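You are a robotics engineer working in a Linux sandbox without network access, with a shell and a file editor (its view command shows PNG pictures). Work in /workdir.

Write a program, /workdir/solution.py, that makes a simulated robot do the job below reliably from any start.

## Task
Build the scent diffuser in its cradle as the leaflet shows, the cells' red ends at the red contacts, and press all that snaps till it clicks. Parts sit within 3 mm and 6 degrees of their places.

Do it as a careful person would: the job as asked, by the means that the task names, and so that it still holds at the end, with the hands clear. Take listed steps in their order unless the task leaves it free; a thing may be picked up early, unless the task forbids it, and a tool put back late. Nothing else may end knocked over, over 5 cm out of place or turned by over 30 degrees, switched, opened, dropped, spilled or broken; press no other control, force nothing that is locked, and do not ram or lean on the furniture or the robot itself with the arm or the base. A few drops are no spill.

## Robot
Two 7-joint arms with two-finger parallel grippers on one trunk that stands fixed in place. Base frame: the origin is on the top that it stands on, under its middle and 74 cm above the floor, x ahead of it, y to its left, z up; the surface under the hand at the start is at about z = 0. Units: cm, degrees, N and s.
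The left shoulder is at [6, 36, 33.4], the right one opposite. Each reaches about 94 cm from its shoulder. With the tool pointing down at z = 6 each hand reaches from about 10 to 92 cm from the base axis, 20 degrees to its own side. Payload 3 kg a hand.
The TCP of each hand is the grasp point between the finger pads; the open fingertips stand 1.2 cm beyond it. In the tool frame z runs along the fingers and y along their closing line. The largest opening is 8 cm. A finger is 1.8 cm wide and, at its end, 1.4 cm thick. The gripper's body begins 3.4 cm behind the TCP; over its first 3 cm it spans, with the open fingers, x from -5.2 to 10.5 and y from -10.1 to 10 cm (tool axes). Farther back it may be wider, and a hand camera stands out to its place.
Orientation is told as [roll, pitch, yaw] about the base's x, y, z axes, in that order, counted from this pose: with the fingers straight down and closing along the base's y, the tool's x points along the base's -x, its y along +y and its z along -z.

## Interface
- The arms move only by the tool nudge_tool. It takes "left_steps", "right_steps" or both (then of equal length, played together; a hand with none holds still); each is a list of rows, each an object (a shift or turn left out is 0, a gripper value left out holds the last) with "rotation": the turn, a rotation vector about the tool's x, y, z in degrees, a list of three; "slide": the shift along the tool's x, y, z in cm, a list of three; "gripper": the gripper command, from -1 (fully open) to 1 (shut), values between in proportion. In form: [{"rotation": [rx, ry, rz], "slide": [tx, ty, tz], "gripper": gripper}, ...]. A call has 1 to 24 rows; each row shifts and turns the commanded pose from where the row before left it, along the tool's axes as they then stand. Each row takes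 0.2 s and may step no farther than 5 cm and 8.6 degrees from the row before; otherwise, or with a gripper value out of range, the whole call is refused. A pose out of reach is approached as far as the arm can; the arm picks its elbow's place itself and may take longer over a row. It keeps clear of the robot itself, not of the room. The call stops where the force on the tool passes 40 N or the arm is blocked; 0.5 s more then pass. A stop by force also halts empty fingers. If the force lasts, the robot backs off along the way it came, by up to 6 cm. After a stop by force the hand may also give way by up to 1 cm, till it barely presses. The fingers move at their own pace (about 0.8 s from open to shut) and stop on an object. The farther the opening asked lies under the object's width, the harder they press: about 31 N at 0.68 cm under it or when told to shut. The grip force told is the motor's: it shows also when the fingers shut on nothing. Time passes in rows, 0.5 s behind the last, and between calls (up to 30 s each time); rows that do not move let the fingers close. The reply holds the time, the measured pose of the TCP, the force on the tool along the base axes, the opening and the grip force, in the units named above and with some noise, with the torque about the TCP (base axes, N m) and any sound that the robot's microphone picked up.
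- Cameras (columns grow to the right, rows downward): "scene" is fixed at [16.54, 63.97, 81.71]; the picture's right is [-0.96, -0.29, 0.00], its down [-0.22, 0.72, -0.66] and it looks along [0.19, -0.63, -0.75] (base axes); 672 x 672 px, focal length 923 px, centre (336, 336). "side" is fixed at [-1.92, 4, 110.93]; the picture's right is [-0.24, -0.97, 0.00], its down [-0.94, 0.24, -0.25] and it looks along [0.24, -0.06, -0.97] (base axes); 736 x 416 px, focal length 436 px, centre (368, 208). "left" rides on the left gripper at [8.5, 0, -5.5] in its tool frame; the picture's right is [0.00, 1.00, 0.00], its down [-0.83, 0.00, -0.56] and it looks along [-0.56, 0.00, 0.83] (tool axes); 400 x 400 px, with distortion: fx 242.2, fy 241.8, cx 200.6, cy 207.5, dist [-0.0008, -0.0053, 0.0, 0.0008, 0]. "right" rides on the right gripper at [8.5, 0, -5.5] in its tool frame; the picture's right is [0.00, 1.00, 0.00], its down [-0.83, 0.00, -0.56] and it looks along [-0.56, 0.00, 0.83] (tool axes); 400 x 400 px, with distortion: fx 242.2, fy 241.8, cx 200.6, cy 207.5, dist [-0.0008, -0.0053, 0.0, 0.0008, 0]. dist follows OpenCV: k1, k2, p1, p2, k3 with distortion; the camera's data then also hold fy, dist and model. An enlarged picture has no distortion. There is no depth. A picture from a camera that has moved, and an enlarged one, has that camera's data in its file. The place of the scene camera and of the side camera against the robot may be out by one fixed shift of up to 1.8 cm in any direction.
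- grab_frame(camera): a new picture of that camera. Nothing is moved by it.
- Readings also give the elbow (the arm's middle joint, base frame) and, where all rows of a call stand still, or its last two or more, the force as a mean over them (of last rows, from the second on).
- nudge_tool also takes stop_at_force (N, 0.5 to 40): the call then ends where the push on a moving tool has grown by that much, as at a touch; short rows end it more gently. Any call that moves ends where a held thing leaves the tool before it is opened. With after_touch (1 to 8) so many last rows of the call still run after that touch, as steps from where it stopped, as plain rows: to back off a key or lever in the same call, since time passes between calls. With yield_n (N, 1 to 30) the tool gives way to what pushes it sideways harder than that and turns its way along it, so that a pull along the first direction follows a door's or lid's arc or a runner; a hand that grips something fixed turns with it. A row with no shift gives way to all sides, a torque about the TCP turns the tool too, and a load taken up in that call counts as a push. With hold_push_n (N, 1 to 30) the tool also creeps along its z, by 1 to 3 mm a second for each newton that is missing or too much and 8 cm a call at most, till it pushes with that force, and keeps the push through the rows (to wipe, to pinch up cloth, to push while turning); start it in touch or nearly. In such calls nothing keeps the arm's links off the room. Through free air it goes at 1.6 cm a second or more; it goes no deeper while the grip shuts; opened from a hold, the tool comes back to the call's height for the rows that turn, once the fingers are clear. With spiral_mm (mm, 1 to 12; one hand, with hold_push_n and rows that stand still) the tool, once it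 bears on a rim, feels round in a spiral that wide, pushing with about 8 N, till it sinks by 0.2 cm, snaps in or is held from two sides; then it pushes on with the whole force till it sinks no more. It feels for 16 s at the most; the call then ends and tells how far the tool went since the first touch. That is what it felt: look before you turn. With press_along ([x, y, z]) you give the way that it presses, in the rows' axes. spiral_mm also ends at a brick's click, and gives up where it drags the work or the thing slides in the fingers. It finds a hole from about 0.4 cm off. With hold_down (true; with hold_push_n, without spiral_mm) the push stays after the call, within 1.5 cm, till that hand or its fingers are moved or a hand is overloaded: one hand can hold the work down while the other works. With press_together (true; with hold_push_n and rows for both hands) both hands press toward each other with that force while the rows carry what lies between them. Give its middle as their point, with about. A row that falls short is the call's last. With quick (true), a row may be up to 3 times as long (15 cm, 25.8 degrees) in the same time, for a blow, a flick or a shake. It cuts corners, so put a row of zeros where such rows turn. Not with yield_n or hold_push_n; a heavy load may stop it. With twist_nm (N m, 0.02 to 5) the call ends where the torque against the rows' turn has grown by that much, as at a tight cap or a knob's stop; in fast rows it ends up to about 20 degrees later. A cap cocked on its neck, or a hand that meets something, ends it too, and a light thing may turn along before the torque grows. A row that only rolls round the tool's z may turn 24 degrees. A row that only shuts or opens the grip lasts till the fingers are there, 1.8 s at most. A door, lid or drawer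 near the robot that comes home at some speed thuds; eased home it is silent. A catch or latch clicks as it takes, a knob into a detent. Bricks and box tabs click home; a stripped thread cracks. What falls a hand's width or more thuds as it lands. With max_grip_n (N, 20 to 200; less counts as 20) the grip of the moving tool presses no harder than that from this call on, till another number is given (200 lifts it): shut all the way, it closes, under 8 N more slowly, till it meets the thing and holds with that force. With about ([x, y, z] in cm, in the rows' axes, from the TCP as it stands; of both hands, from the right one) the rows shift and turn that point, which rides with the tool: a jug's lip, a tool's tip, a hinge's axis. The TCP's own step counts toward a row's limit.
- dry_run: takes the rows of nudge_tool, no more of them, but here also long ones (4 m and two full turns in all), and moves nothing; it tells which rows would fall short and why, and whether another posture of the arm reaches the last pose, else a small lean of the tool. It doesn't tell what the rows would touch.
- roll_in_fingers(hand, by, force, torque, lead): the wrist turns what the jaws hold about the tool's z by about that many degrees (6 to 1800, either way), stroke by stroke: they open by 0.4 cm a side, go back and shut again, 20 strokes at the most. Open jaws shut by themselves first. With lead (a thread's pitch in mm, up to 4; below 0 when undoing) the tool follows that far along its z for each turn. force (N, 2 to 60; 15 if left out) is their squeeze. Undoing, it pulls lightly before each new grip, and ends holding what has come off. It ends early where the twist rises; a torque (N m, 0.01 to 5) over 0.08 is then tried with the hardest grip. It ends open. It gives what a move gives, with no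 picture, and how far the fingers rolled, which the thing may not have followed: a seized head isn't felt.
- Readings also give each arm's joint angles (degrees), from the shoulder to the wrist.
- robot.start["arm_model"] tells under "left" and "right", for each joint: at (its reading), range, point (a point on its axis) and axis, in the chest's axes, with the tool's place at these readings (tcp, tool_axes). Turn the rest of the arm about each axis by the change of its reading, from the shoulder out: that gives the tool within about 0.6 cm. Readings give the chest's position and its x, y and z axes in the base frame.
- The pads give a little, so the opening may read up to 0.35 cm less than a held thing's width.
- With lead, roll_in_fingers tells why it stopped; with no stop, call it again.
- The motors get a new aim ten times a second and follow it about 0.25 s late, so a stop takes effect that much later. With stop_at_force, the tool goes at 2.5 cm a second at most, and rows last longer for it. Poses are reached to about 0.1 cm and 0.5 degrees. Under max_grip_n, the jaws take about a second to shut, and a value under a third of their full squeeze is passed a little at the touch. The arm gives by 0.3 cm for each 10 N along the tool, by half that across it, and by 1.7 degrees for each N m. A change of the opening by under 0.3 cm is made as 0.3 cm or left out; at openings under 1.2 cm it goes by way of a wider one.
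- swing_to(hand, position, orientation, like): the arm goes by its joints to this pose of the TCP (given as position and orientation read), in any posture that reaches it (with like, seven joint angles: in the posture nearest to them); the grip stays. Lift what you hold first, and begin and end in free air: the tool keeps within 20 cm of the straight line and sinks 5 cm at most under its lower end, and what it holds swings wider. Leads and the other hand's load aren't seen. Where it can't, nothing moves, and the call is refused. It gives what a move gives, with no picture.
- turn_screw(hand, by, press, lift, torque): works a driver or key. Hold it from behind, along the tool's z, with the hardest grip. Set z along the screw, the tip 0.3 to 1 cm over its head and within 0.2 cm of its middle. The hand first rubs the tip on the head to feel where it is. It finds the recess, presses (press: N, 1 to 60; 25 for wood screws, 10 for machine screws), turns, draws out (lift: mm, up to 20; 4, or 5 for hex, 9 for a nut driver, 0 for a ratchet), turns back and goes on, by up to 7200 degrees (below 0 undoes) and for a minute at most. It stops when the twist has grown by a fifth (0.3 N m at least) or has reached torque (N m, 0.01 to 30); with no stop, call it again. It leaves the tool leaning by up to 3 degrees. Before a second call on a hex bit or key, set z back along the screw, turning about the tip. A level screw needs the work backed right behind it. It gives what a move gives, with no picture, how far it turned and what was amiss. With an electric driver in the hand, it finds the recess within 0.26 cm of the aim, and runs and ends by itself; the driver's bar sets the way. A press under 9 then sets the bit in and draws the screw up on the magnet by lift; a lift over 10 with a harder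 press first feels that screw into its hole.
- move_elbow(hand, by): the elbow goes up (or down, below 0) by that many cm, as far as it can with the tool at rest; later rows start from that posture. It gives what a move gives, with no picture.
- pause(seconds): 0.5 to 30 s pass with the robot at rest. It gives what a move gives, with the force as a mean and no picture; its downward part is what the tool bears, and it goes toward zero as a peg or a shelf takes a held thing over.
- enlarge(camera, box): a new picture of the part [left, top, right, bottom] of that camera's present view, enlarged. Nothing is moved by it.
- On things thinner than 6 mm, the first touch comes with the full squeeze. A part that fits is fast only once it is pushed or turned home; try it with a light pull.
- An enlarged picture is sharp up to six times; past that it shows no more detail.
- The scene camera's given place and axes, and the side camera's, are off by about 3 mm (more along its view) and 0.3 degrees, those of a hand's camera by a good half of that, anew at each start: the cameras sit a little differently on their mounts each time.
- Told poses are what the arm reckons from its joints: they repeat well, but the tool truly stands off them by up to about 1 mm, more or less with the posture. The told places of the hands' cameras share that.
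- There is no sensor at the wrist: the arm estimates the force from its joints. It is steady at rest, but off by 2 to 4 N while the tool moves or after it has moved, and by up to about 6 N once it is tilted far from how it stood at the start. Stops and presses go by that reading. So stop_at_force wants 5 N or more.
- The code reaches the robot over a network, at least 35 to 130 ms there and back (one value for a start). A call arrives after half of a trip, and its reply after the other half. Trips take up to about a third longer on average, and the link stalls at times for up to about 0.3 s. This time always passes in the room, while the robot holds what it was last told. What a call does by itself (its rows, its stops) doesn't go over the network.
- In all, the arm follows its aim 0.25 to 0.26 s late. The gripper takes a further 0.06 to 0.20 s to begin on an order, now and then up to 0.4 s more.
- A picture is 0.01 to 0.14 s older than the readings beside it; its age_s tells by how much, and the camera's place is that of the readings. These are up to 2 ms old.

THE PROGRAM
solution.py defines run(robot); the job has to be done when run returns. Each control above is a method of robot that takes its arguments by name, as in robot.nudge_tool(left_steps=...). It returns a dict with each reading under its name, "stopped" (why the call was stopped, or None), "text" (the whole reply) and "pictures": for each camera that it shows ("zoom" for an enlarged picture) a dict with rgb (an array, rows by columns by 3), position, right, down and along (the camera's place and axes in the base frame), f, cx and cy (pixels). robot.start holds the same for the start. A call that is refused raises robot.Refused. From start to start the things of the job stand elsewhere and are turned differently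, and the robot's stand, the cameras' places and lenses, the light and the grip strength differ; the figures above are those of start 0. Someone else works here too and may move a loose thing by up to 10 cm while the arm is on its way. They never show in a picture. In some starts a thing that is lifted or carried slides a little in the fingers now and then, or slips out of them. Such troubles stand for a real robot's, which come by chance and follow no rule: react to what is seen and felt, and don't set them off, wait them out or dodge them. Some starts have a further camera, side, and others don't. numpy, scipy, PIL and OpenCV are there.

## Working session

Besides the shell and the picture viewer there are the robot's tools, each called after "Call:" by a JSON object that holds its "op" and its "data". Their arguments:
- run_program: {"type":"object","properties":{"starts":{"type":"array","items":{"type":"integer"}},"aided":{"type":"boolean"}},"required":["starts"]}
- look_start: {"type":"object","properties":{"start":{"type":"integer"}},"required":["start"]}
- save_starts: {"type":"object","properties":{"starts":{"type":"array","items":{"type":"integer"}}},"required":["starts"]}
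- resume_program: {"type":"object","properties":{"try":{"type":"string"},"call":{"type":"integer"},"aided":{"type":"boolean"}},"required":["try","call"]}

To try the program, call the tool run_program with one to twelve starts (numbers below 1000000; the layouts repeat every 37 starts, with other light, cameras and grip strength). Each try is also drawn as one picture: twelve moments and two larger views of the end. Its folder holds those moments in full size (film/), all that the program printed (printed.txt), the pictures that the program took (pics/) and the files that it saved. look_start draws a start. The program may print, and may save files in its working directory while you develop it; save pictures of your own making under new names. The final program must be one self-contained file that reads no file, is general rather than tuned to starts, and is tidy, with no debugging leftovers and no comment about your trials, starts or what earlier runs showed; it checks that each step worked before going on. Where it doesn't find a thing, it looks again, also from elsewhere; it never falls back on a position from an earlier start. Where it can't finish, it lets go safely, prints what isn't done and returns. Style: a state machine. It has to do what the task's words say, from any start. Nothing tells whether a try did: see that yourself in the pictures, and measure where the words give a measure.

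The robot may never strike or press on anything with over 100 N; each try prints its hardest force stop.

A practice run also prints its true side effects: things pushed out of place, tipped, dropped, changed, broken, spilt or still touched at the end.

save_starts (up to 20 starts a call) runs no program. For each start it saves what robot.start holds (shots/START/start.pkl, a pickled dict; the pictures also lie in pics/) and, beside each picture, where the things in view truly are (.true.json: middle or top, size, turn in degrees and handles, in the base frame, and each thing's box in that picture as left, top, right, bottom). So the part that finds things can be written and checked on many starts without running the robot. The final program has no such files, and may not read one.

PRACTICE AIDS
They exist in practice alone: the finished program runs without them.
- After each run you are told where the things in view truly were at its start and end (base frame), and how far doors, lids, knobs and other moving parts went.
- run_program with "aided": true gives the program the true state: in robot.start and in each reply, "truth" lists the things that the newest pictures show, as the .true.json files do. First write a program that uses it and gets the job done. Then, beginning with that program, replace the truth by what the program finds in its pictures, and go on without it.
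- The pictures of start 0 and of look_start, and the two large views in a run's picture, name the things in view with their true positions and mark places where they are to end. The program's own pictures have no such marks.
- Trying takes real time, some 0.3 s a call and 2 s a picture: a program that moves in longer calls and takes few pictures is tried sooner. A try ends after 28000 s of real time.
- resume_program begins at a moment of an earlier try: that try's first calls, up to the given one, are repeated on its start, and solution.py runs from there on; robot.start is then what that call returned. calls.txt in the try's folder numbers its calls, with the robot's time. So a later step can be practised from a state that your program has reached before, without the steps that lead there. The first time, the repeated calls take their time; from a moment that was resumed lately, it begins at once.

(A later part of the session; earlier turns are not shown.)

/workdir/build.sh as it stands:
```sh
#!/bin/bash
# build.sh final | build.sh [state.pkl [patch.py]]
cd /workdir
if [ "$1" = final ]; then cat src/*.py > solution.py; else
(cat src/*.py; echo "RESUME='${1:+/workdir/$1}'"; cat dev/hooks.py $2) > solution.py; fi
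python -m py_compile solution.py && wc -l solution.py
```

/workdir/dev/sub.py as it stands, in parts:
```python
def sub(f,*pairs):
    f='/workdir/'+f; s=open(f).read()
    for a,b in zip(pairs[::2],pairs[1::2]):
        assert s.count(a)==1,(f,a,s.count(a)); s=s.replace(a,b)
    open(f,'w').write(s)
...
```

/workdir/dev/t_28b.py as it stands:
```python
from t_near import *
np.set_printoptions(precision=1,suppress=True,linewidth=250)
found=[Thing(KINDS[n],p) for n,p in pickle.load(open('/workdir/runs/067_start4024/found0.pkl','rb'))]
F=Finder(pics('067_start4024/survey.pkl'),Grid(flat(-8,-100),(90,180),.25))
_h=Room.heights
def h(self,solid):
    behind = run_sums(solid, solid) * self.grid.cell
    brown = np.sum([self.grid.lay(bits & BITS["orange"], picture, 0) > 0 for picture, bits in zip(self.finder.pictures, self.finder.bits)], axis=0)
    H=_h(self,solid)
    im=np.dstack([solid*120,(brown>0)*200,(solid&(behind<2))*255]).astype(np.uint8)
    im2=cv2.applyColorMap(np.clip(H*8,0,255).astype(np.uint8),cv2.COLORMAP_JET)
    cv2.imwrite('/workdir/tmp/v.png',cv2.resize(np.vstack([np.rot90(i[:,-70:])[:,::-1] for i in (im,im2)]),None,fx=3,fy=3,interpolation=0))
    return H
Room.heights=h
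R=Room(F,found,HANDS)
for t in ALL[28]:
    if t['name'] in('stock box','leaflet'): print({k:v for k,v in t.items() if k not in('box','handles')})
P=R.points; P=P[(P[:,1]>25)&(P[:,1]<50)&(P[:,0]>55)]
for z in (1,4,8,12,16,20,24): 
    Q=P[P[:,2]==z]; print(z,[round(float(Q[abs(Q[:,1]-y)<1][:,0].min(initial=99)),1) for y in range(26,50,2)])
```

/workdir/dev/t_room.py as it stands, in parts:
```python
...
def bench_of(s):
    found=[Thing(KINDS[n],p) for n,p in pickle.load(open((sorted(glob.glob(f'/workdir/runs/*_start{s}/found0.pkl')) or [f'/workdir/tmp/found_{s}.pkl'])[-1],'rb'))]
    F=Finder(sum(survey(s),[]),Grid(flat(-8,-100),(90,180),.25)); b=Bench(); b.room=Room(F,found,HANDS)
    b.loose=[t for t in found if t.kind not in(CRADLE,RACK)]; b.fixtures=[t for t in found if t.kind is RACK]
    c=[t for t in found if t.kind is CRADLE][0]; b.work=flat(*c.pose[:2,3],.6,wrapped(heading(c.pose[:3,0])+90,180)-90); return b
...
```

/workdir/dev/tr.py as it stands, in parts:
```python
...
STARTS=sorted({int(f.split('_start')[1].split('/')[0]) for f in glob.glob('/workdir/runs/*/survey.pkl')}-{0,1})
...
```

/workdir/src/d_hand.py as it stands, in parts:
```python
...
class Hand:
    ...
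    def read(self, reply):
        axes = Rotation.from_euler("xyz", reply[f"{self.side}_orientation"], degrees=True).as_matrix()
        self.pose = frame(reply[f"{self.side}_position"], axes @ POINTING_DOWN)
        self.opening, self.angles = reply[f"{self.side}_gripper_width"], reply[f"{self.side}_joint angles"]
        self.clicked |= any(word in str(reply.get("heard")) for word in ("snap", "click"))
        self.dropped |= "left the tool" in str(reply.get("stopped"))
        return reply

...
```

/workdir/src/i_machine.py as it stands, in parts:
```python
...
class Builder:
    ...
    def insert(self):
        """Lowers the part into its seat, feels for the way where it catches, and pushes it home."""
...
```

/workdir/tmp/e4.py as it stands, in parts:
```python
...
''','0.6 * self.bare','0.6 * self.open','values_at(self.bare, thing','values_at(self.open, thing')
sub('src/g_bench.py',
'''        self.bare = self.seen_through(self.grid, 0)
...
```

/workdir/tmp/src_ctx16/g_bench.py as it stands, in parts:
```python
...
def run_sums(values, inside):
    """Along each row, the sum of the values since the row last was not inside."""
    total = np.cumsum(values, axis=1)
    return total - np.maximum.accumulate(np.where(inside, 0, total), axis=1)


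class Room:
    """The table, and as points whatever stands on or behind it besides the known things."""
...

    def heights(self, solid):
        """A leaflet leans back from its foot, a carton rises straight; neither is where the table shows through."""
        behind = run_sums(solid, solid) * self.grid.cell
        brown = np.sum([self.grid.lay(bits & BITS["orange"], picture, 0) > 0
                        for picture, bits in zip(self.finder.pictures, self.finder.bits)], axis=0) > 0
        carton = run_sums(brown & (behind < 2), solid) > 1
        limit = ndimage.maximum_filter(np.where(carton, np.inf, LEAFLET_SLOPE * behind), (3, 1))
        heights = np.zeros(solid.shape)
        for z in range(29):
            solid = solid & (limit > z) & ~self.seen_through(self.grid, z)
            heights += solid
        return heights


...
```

View /workdir/tmp/v.png

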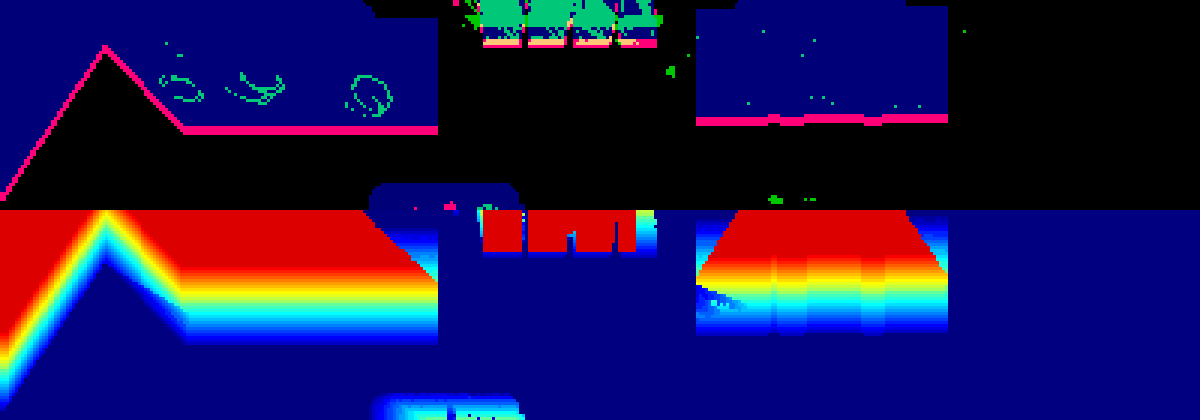

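```bash
cd /workdir && python - <<'EOF'
import sys; sys.path.insert(0,'dev')
from sub import sub
sub('src/g_bench.py','''        carton = run_sums(brown & (behind < 2), solid) > 1
''','''        brown |= ndimage.maximum_filter(ndimage.binary_opening(brown & solid, np.ones((3, 3))), (9, 17))
        carton = run_sums(brown & (behind < 2), solid) > 1
''')
EOF
./build.sh && cd dev && python t_28b.py && cat tr.py | head -30 && cat > t_cart.py <<'EOF'
from t_room import *
import inspect,textwrap
new=Room.heights; src=textwrap.dedent(open('/workdir/src/g_bench.py').read().split('    def heights')[1].split('\n\n\n')[0].join(['    def heights','']))
src='\n'.join(l for l in src.split('\n') if 'brown |=' not in l); ns=dict(globals()); exec(src,ns); old=ns['heights']
IM=[]
def h(self,solid):
    a,b=old(self,solid),new(self,solid); d=(b-a>1); print(s,int(d.sum()),flush=True)
    if d.sum()>60:
        im=cv2.applyColorMap(np.clip(a*8,0,255).astype(np.uint8),cv2.COLORMAP_JET); im[d]=255
        im=cv2.resize(np.rot90(im[:,-70:])[:,::-1],(600,105),interpolation=0); cv2.putText(im,str(s),(2,100),0,.5,(255,255,255)); IM.append(im)
    return b
Room.heights=h
for s in STARTS:
    try: bench_of(s)
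    except Exception as e: print(s,e)
IM+=[0*IM[0]]*(len(IM)%2)
cv2.imwrite('/workdir/tmp/v.png',np.vstack([np.hstack(IM[i:i+2]) for i in range(0,len(IM),2)]))
EOF
timeout 550 python t_cart.py | tr '\n' ';'
```

```text
2563 solution.py
1 [70.0, 70.0, 70.0, 72.0, 72.0, 72.0, 64.5, 64.5, 64.5, 70.5, 64.5, 64.5]
4 [68.0, 68.0, 56.5, 72.0, 72.0, 72.0, 65.0, 65.0, 65.0, 70.5, 65.0, 65.0]
8 [56.0, 56.5, 60.0, 72.0, 72.0, 72.0, 65.0, 65.0, 65.0, 70.5, 65.0, 65.0]
12 [58.5, 56.5, 60.0, 72.0, 72.0, 72.0, 65.0, 65.0, 65.0, 70.5, 65.0, 65.0]
16 [58.5, 59.0, 60.0, 72.0, 72.0, 72.0, 65.0, 65.0, 65.0, 70.5, 65.0, 65.0]
20 [60.0, 60.0, 60.0, 72.0, 72.0, 72.0, 65.0, 65.0, 65.0, 70.5, 65.0, 65.0]
24 [62.0, 62.0, 62.0, 72.0, 72.0, 72.0, 65.0, 65.0, 65.0, 70.5, 65.0, 65.0]
from sv import *
NAME={'diffuser chassis':'chassis','small fan':'fan','fan retainer':'retainer','circuit board':'board','battery cell':'cell','diffuser cover':'cover','battery hatch':'hatch','red key cap':'red cap','green key cap':'green cap','speed knob':'knob','filter pad':'filter','turret cup':'cup','scented tube bundle':'bundle','clear sleeve':'sleeve','vent cap':'vent cap'}
ALL=pickle.load(open('/workdir/tmp/allt.pkl','rb'))
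def truth(s): return [(NAME[t['name']],t) for t in ALL[s%37] if t['name'] in NAME]
STARTS=sorted({int(f.split('_start')[1].split('/')[0]) for f in glob.glob('/workdir/runs/*/survey.pkl')}-{0,1})

KN={'chassis':CHASSIS,'fan':FAN,'retainer':RETAINER,'board':BOARD,'cell':CELL,'cover':COVER,'hatch':HATCH,'red cap':RED_CAP,'green cap':GREEN_CAP,'knob':KNOB,'filter':FILTER,'cup':CUP,'bundle':BUNDLE,'sleeve':SLEEVE,'vent cap':VENT_CAP}
39 8;40 304;41 25;42 386;43 340;44 16;45 126;46 32;47 370;48 60;49 137;50 58;51 319;52 60;53 69;54 20;55 122;56 7;57 44;58 122;59 61;60 9;61 21;62 32;63 366;64 60;65 141;66 92;67 88;68 36;74 40;75 51;77 492;77 list index out of range;78 30;79 95;82 102;83 28;84 115;85 40;87 55;88 353;89 39;90 55;91 33;92 34;95 173;96 66;97 17;99 32;100 348;101 49;102 64;103 66;105 51;106 87;107 2;108 36;109 60;110 111;111 8;112 132;113 50;114 126;115 15;116 358;117 11;118 316;123 220;130 5;131 396;135 57;137 372;138 48;139 32;141 362;142 9;150 52;153 41;1002 659;1004 389;1009 100;1019 30;1020 114;1025 76;1027 79;1033 23;2000 39;2012 22;2018 178;2030 144;3001 43;3005 85;3010 3;3016 43;3022 42;3028 57;3034 23;3039 78;4006 119;4024 169;
```

View /workdir/tmp/v.png

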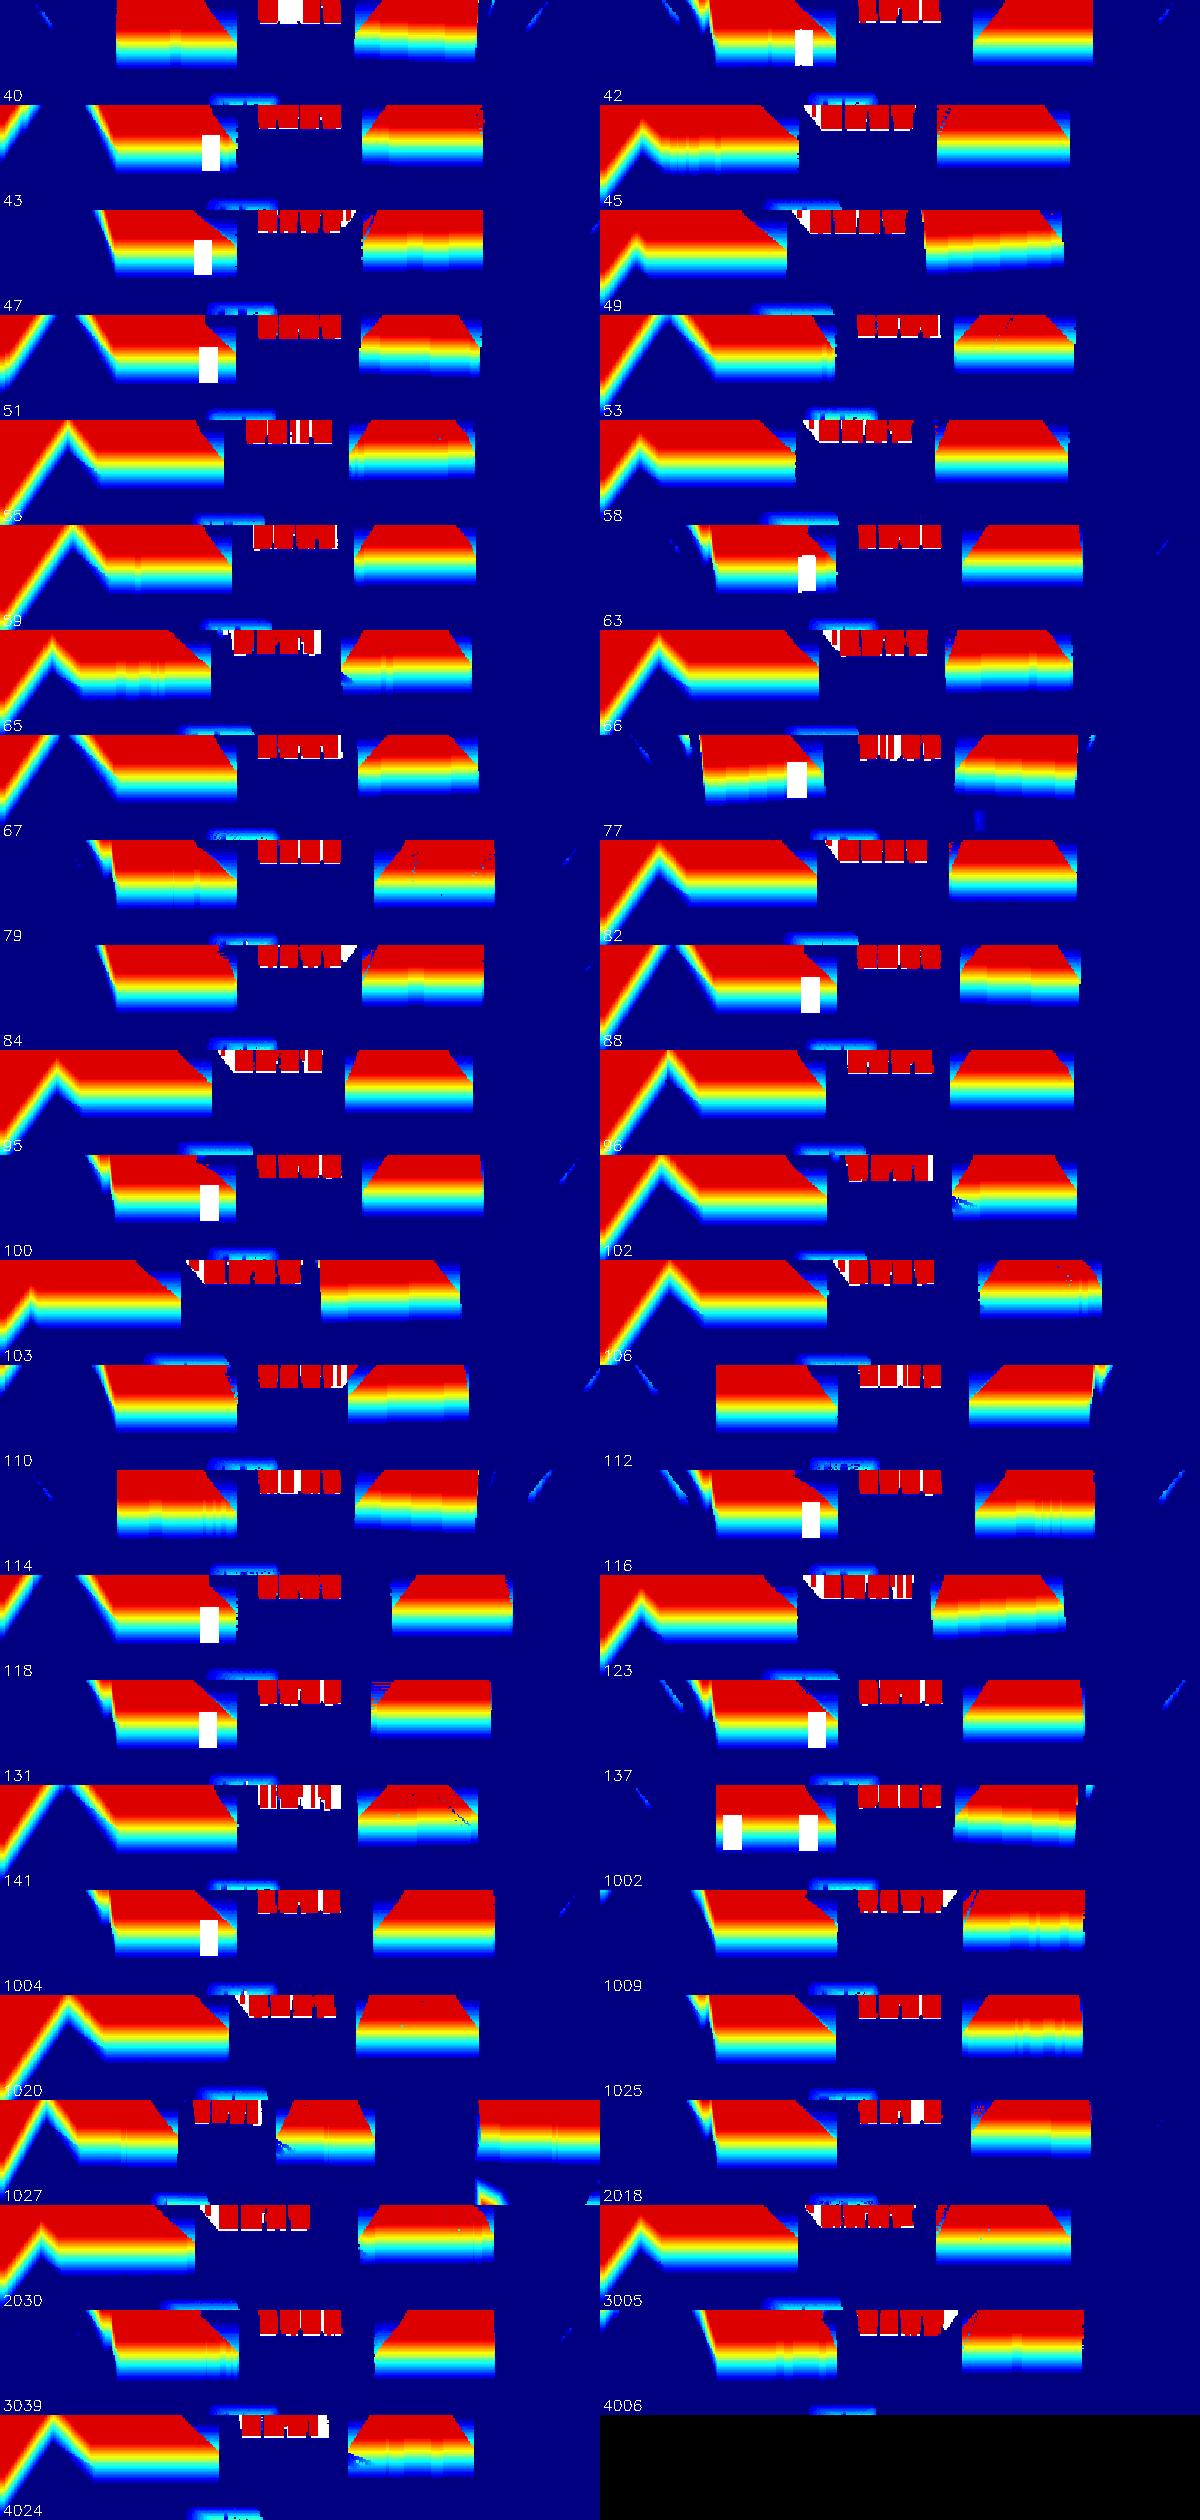

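```bash
cd /workdir && sed -i 's/binary_opening(brown \& solid, np.ones((3, 3))), (9, 17))/binary_opening(brown \& solid, np.ones((6, 4))), (9, 17))/' src/g_bench.py && ./build.sh && cd dev && python t_28b.py | sed -n 3,4p && sed -i 's/print(s,int(d.sum()),flush=True)/print(s,int(d.sum()),int(d[:,:-25].sum()),flush=True)/; s/if d.sum()>60:/if d.sum()>160:/' t_cart.py && timeout 550 python t_cart.py | tr '\n' ';'
```

```text
2563 solution.py
8 [56.0, 56.5, 60.0, 72.0, 72.0, 72.0, 65.0, 65.0, 65.0, 70.5, 65.0, 65.0]
12 [58.5, 56.5, 60.0, 72.0, 72.0, 72.0, 65.0, 65.0, 65.0, 70.5, 65.0, 65.0]
39 8 0;40 269 0;41 25 0;42 74 0;43 28 0;44 16 0;45 122 0;46 32 0;47 71 0;48 60 0;49 137 0;50 58 0;51 7 0;52 60 0;53 69 0;54 18 0;55 122 0;56 7 0;57 44 0;58 122 0;59 61 0;60 9 0;61 21 0;62 24 0;63 55 0;64 60 0;65 136 0;66 89 0;67 88 0;68 36 0;74 40 0;75 51 0;77 146 0;77 list index out of range;78 30 0;79 88 0;82 102 0;83 21 0;84 115 0;85 40 0;87 55 0;88 41 0;89 39 0;90 55 0;91 29 0;92 34 0;95 173 0;96 66 0;97 17 0;99 32 0;100 36 0;101 49 0;102 64 0;103 66 0;105 51 0;106 81 0;107 2 0;108 36 0;109 60 0;110 111 0;111 8 0;112 132 0;113 50 0;114 125 0;115 15 0;116 46 0;117 11 0;118 4 0;123 217 0;130 5 0;131 71 0;135 34 0;137 59 0;138 48 0;139 32 0;141 362 0;142 9 0;150 52 0;153 41 0;1002 48 0;1004 69 0;1009 100 0;1019 30 0;1020 114 0;1025 76 0;1027 79 0;1033 23 0;2000 39 0;2012 22 0;2018 178 0;2030 141 0;3001 43 0;3005 85 0;3010 3 0;3016 43 0;3022 42 0;3028 57 0;3034 23 0;3039 78 0;4006 116 0;4024 169 0;
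```

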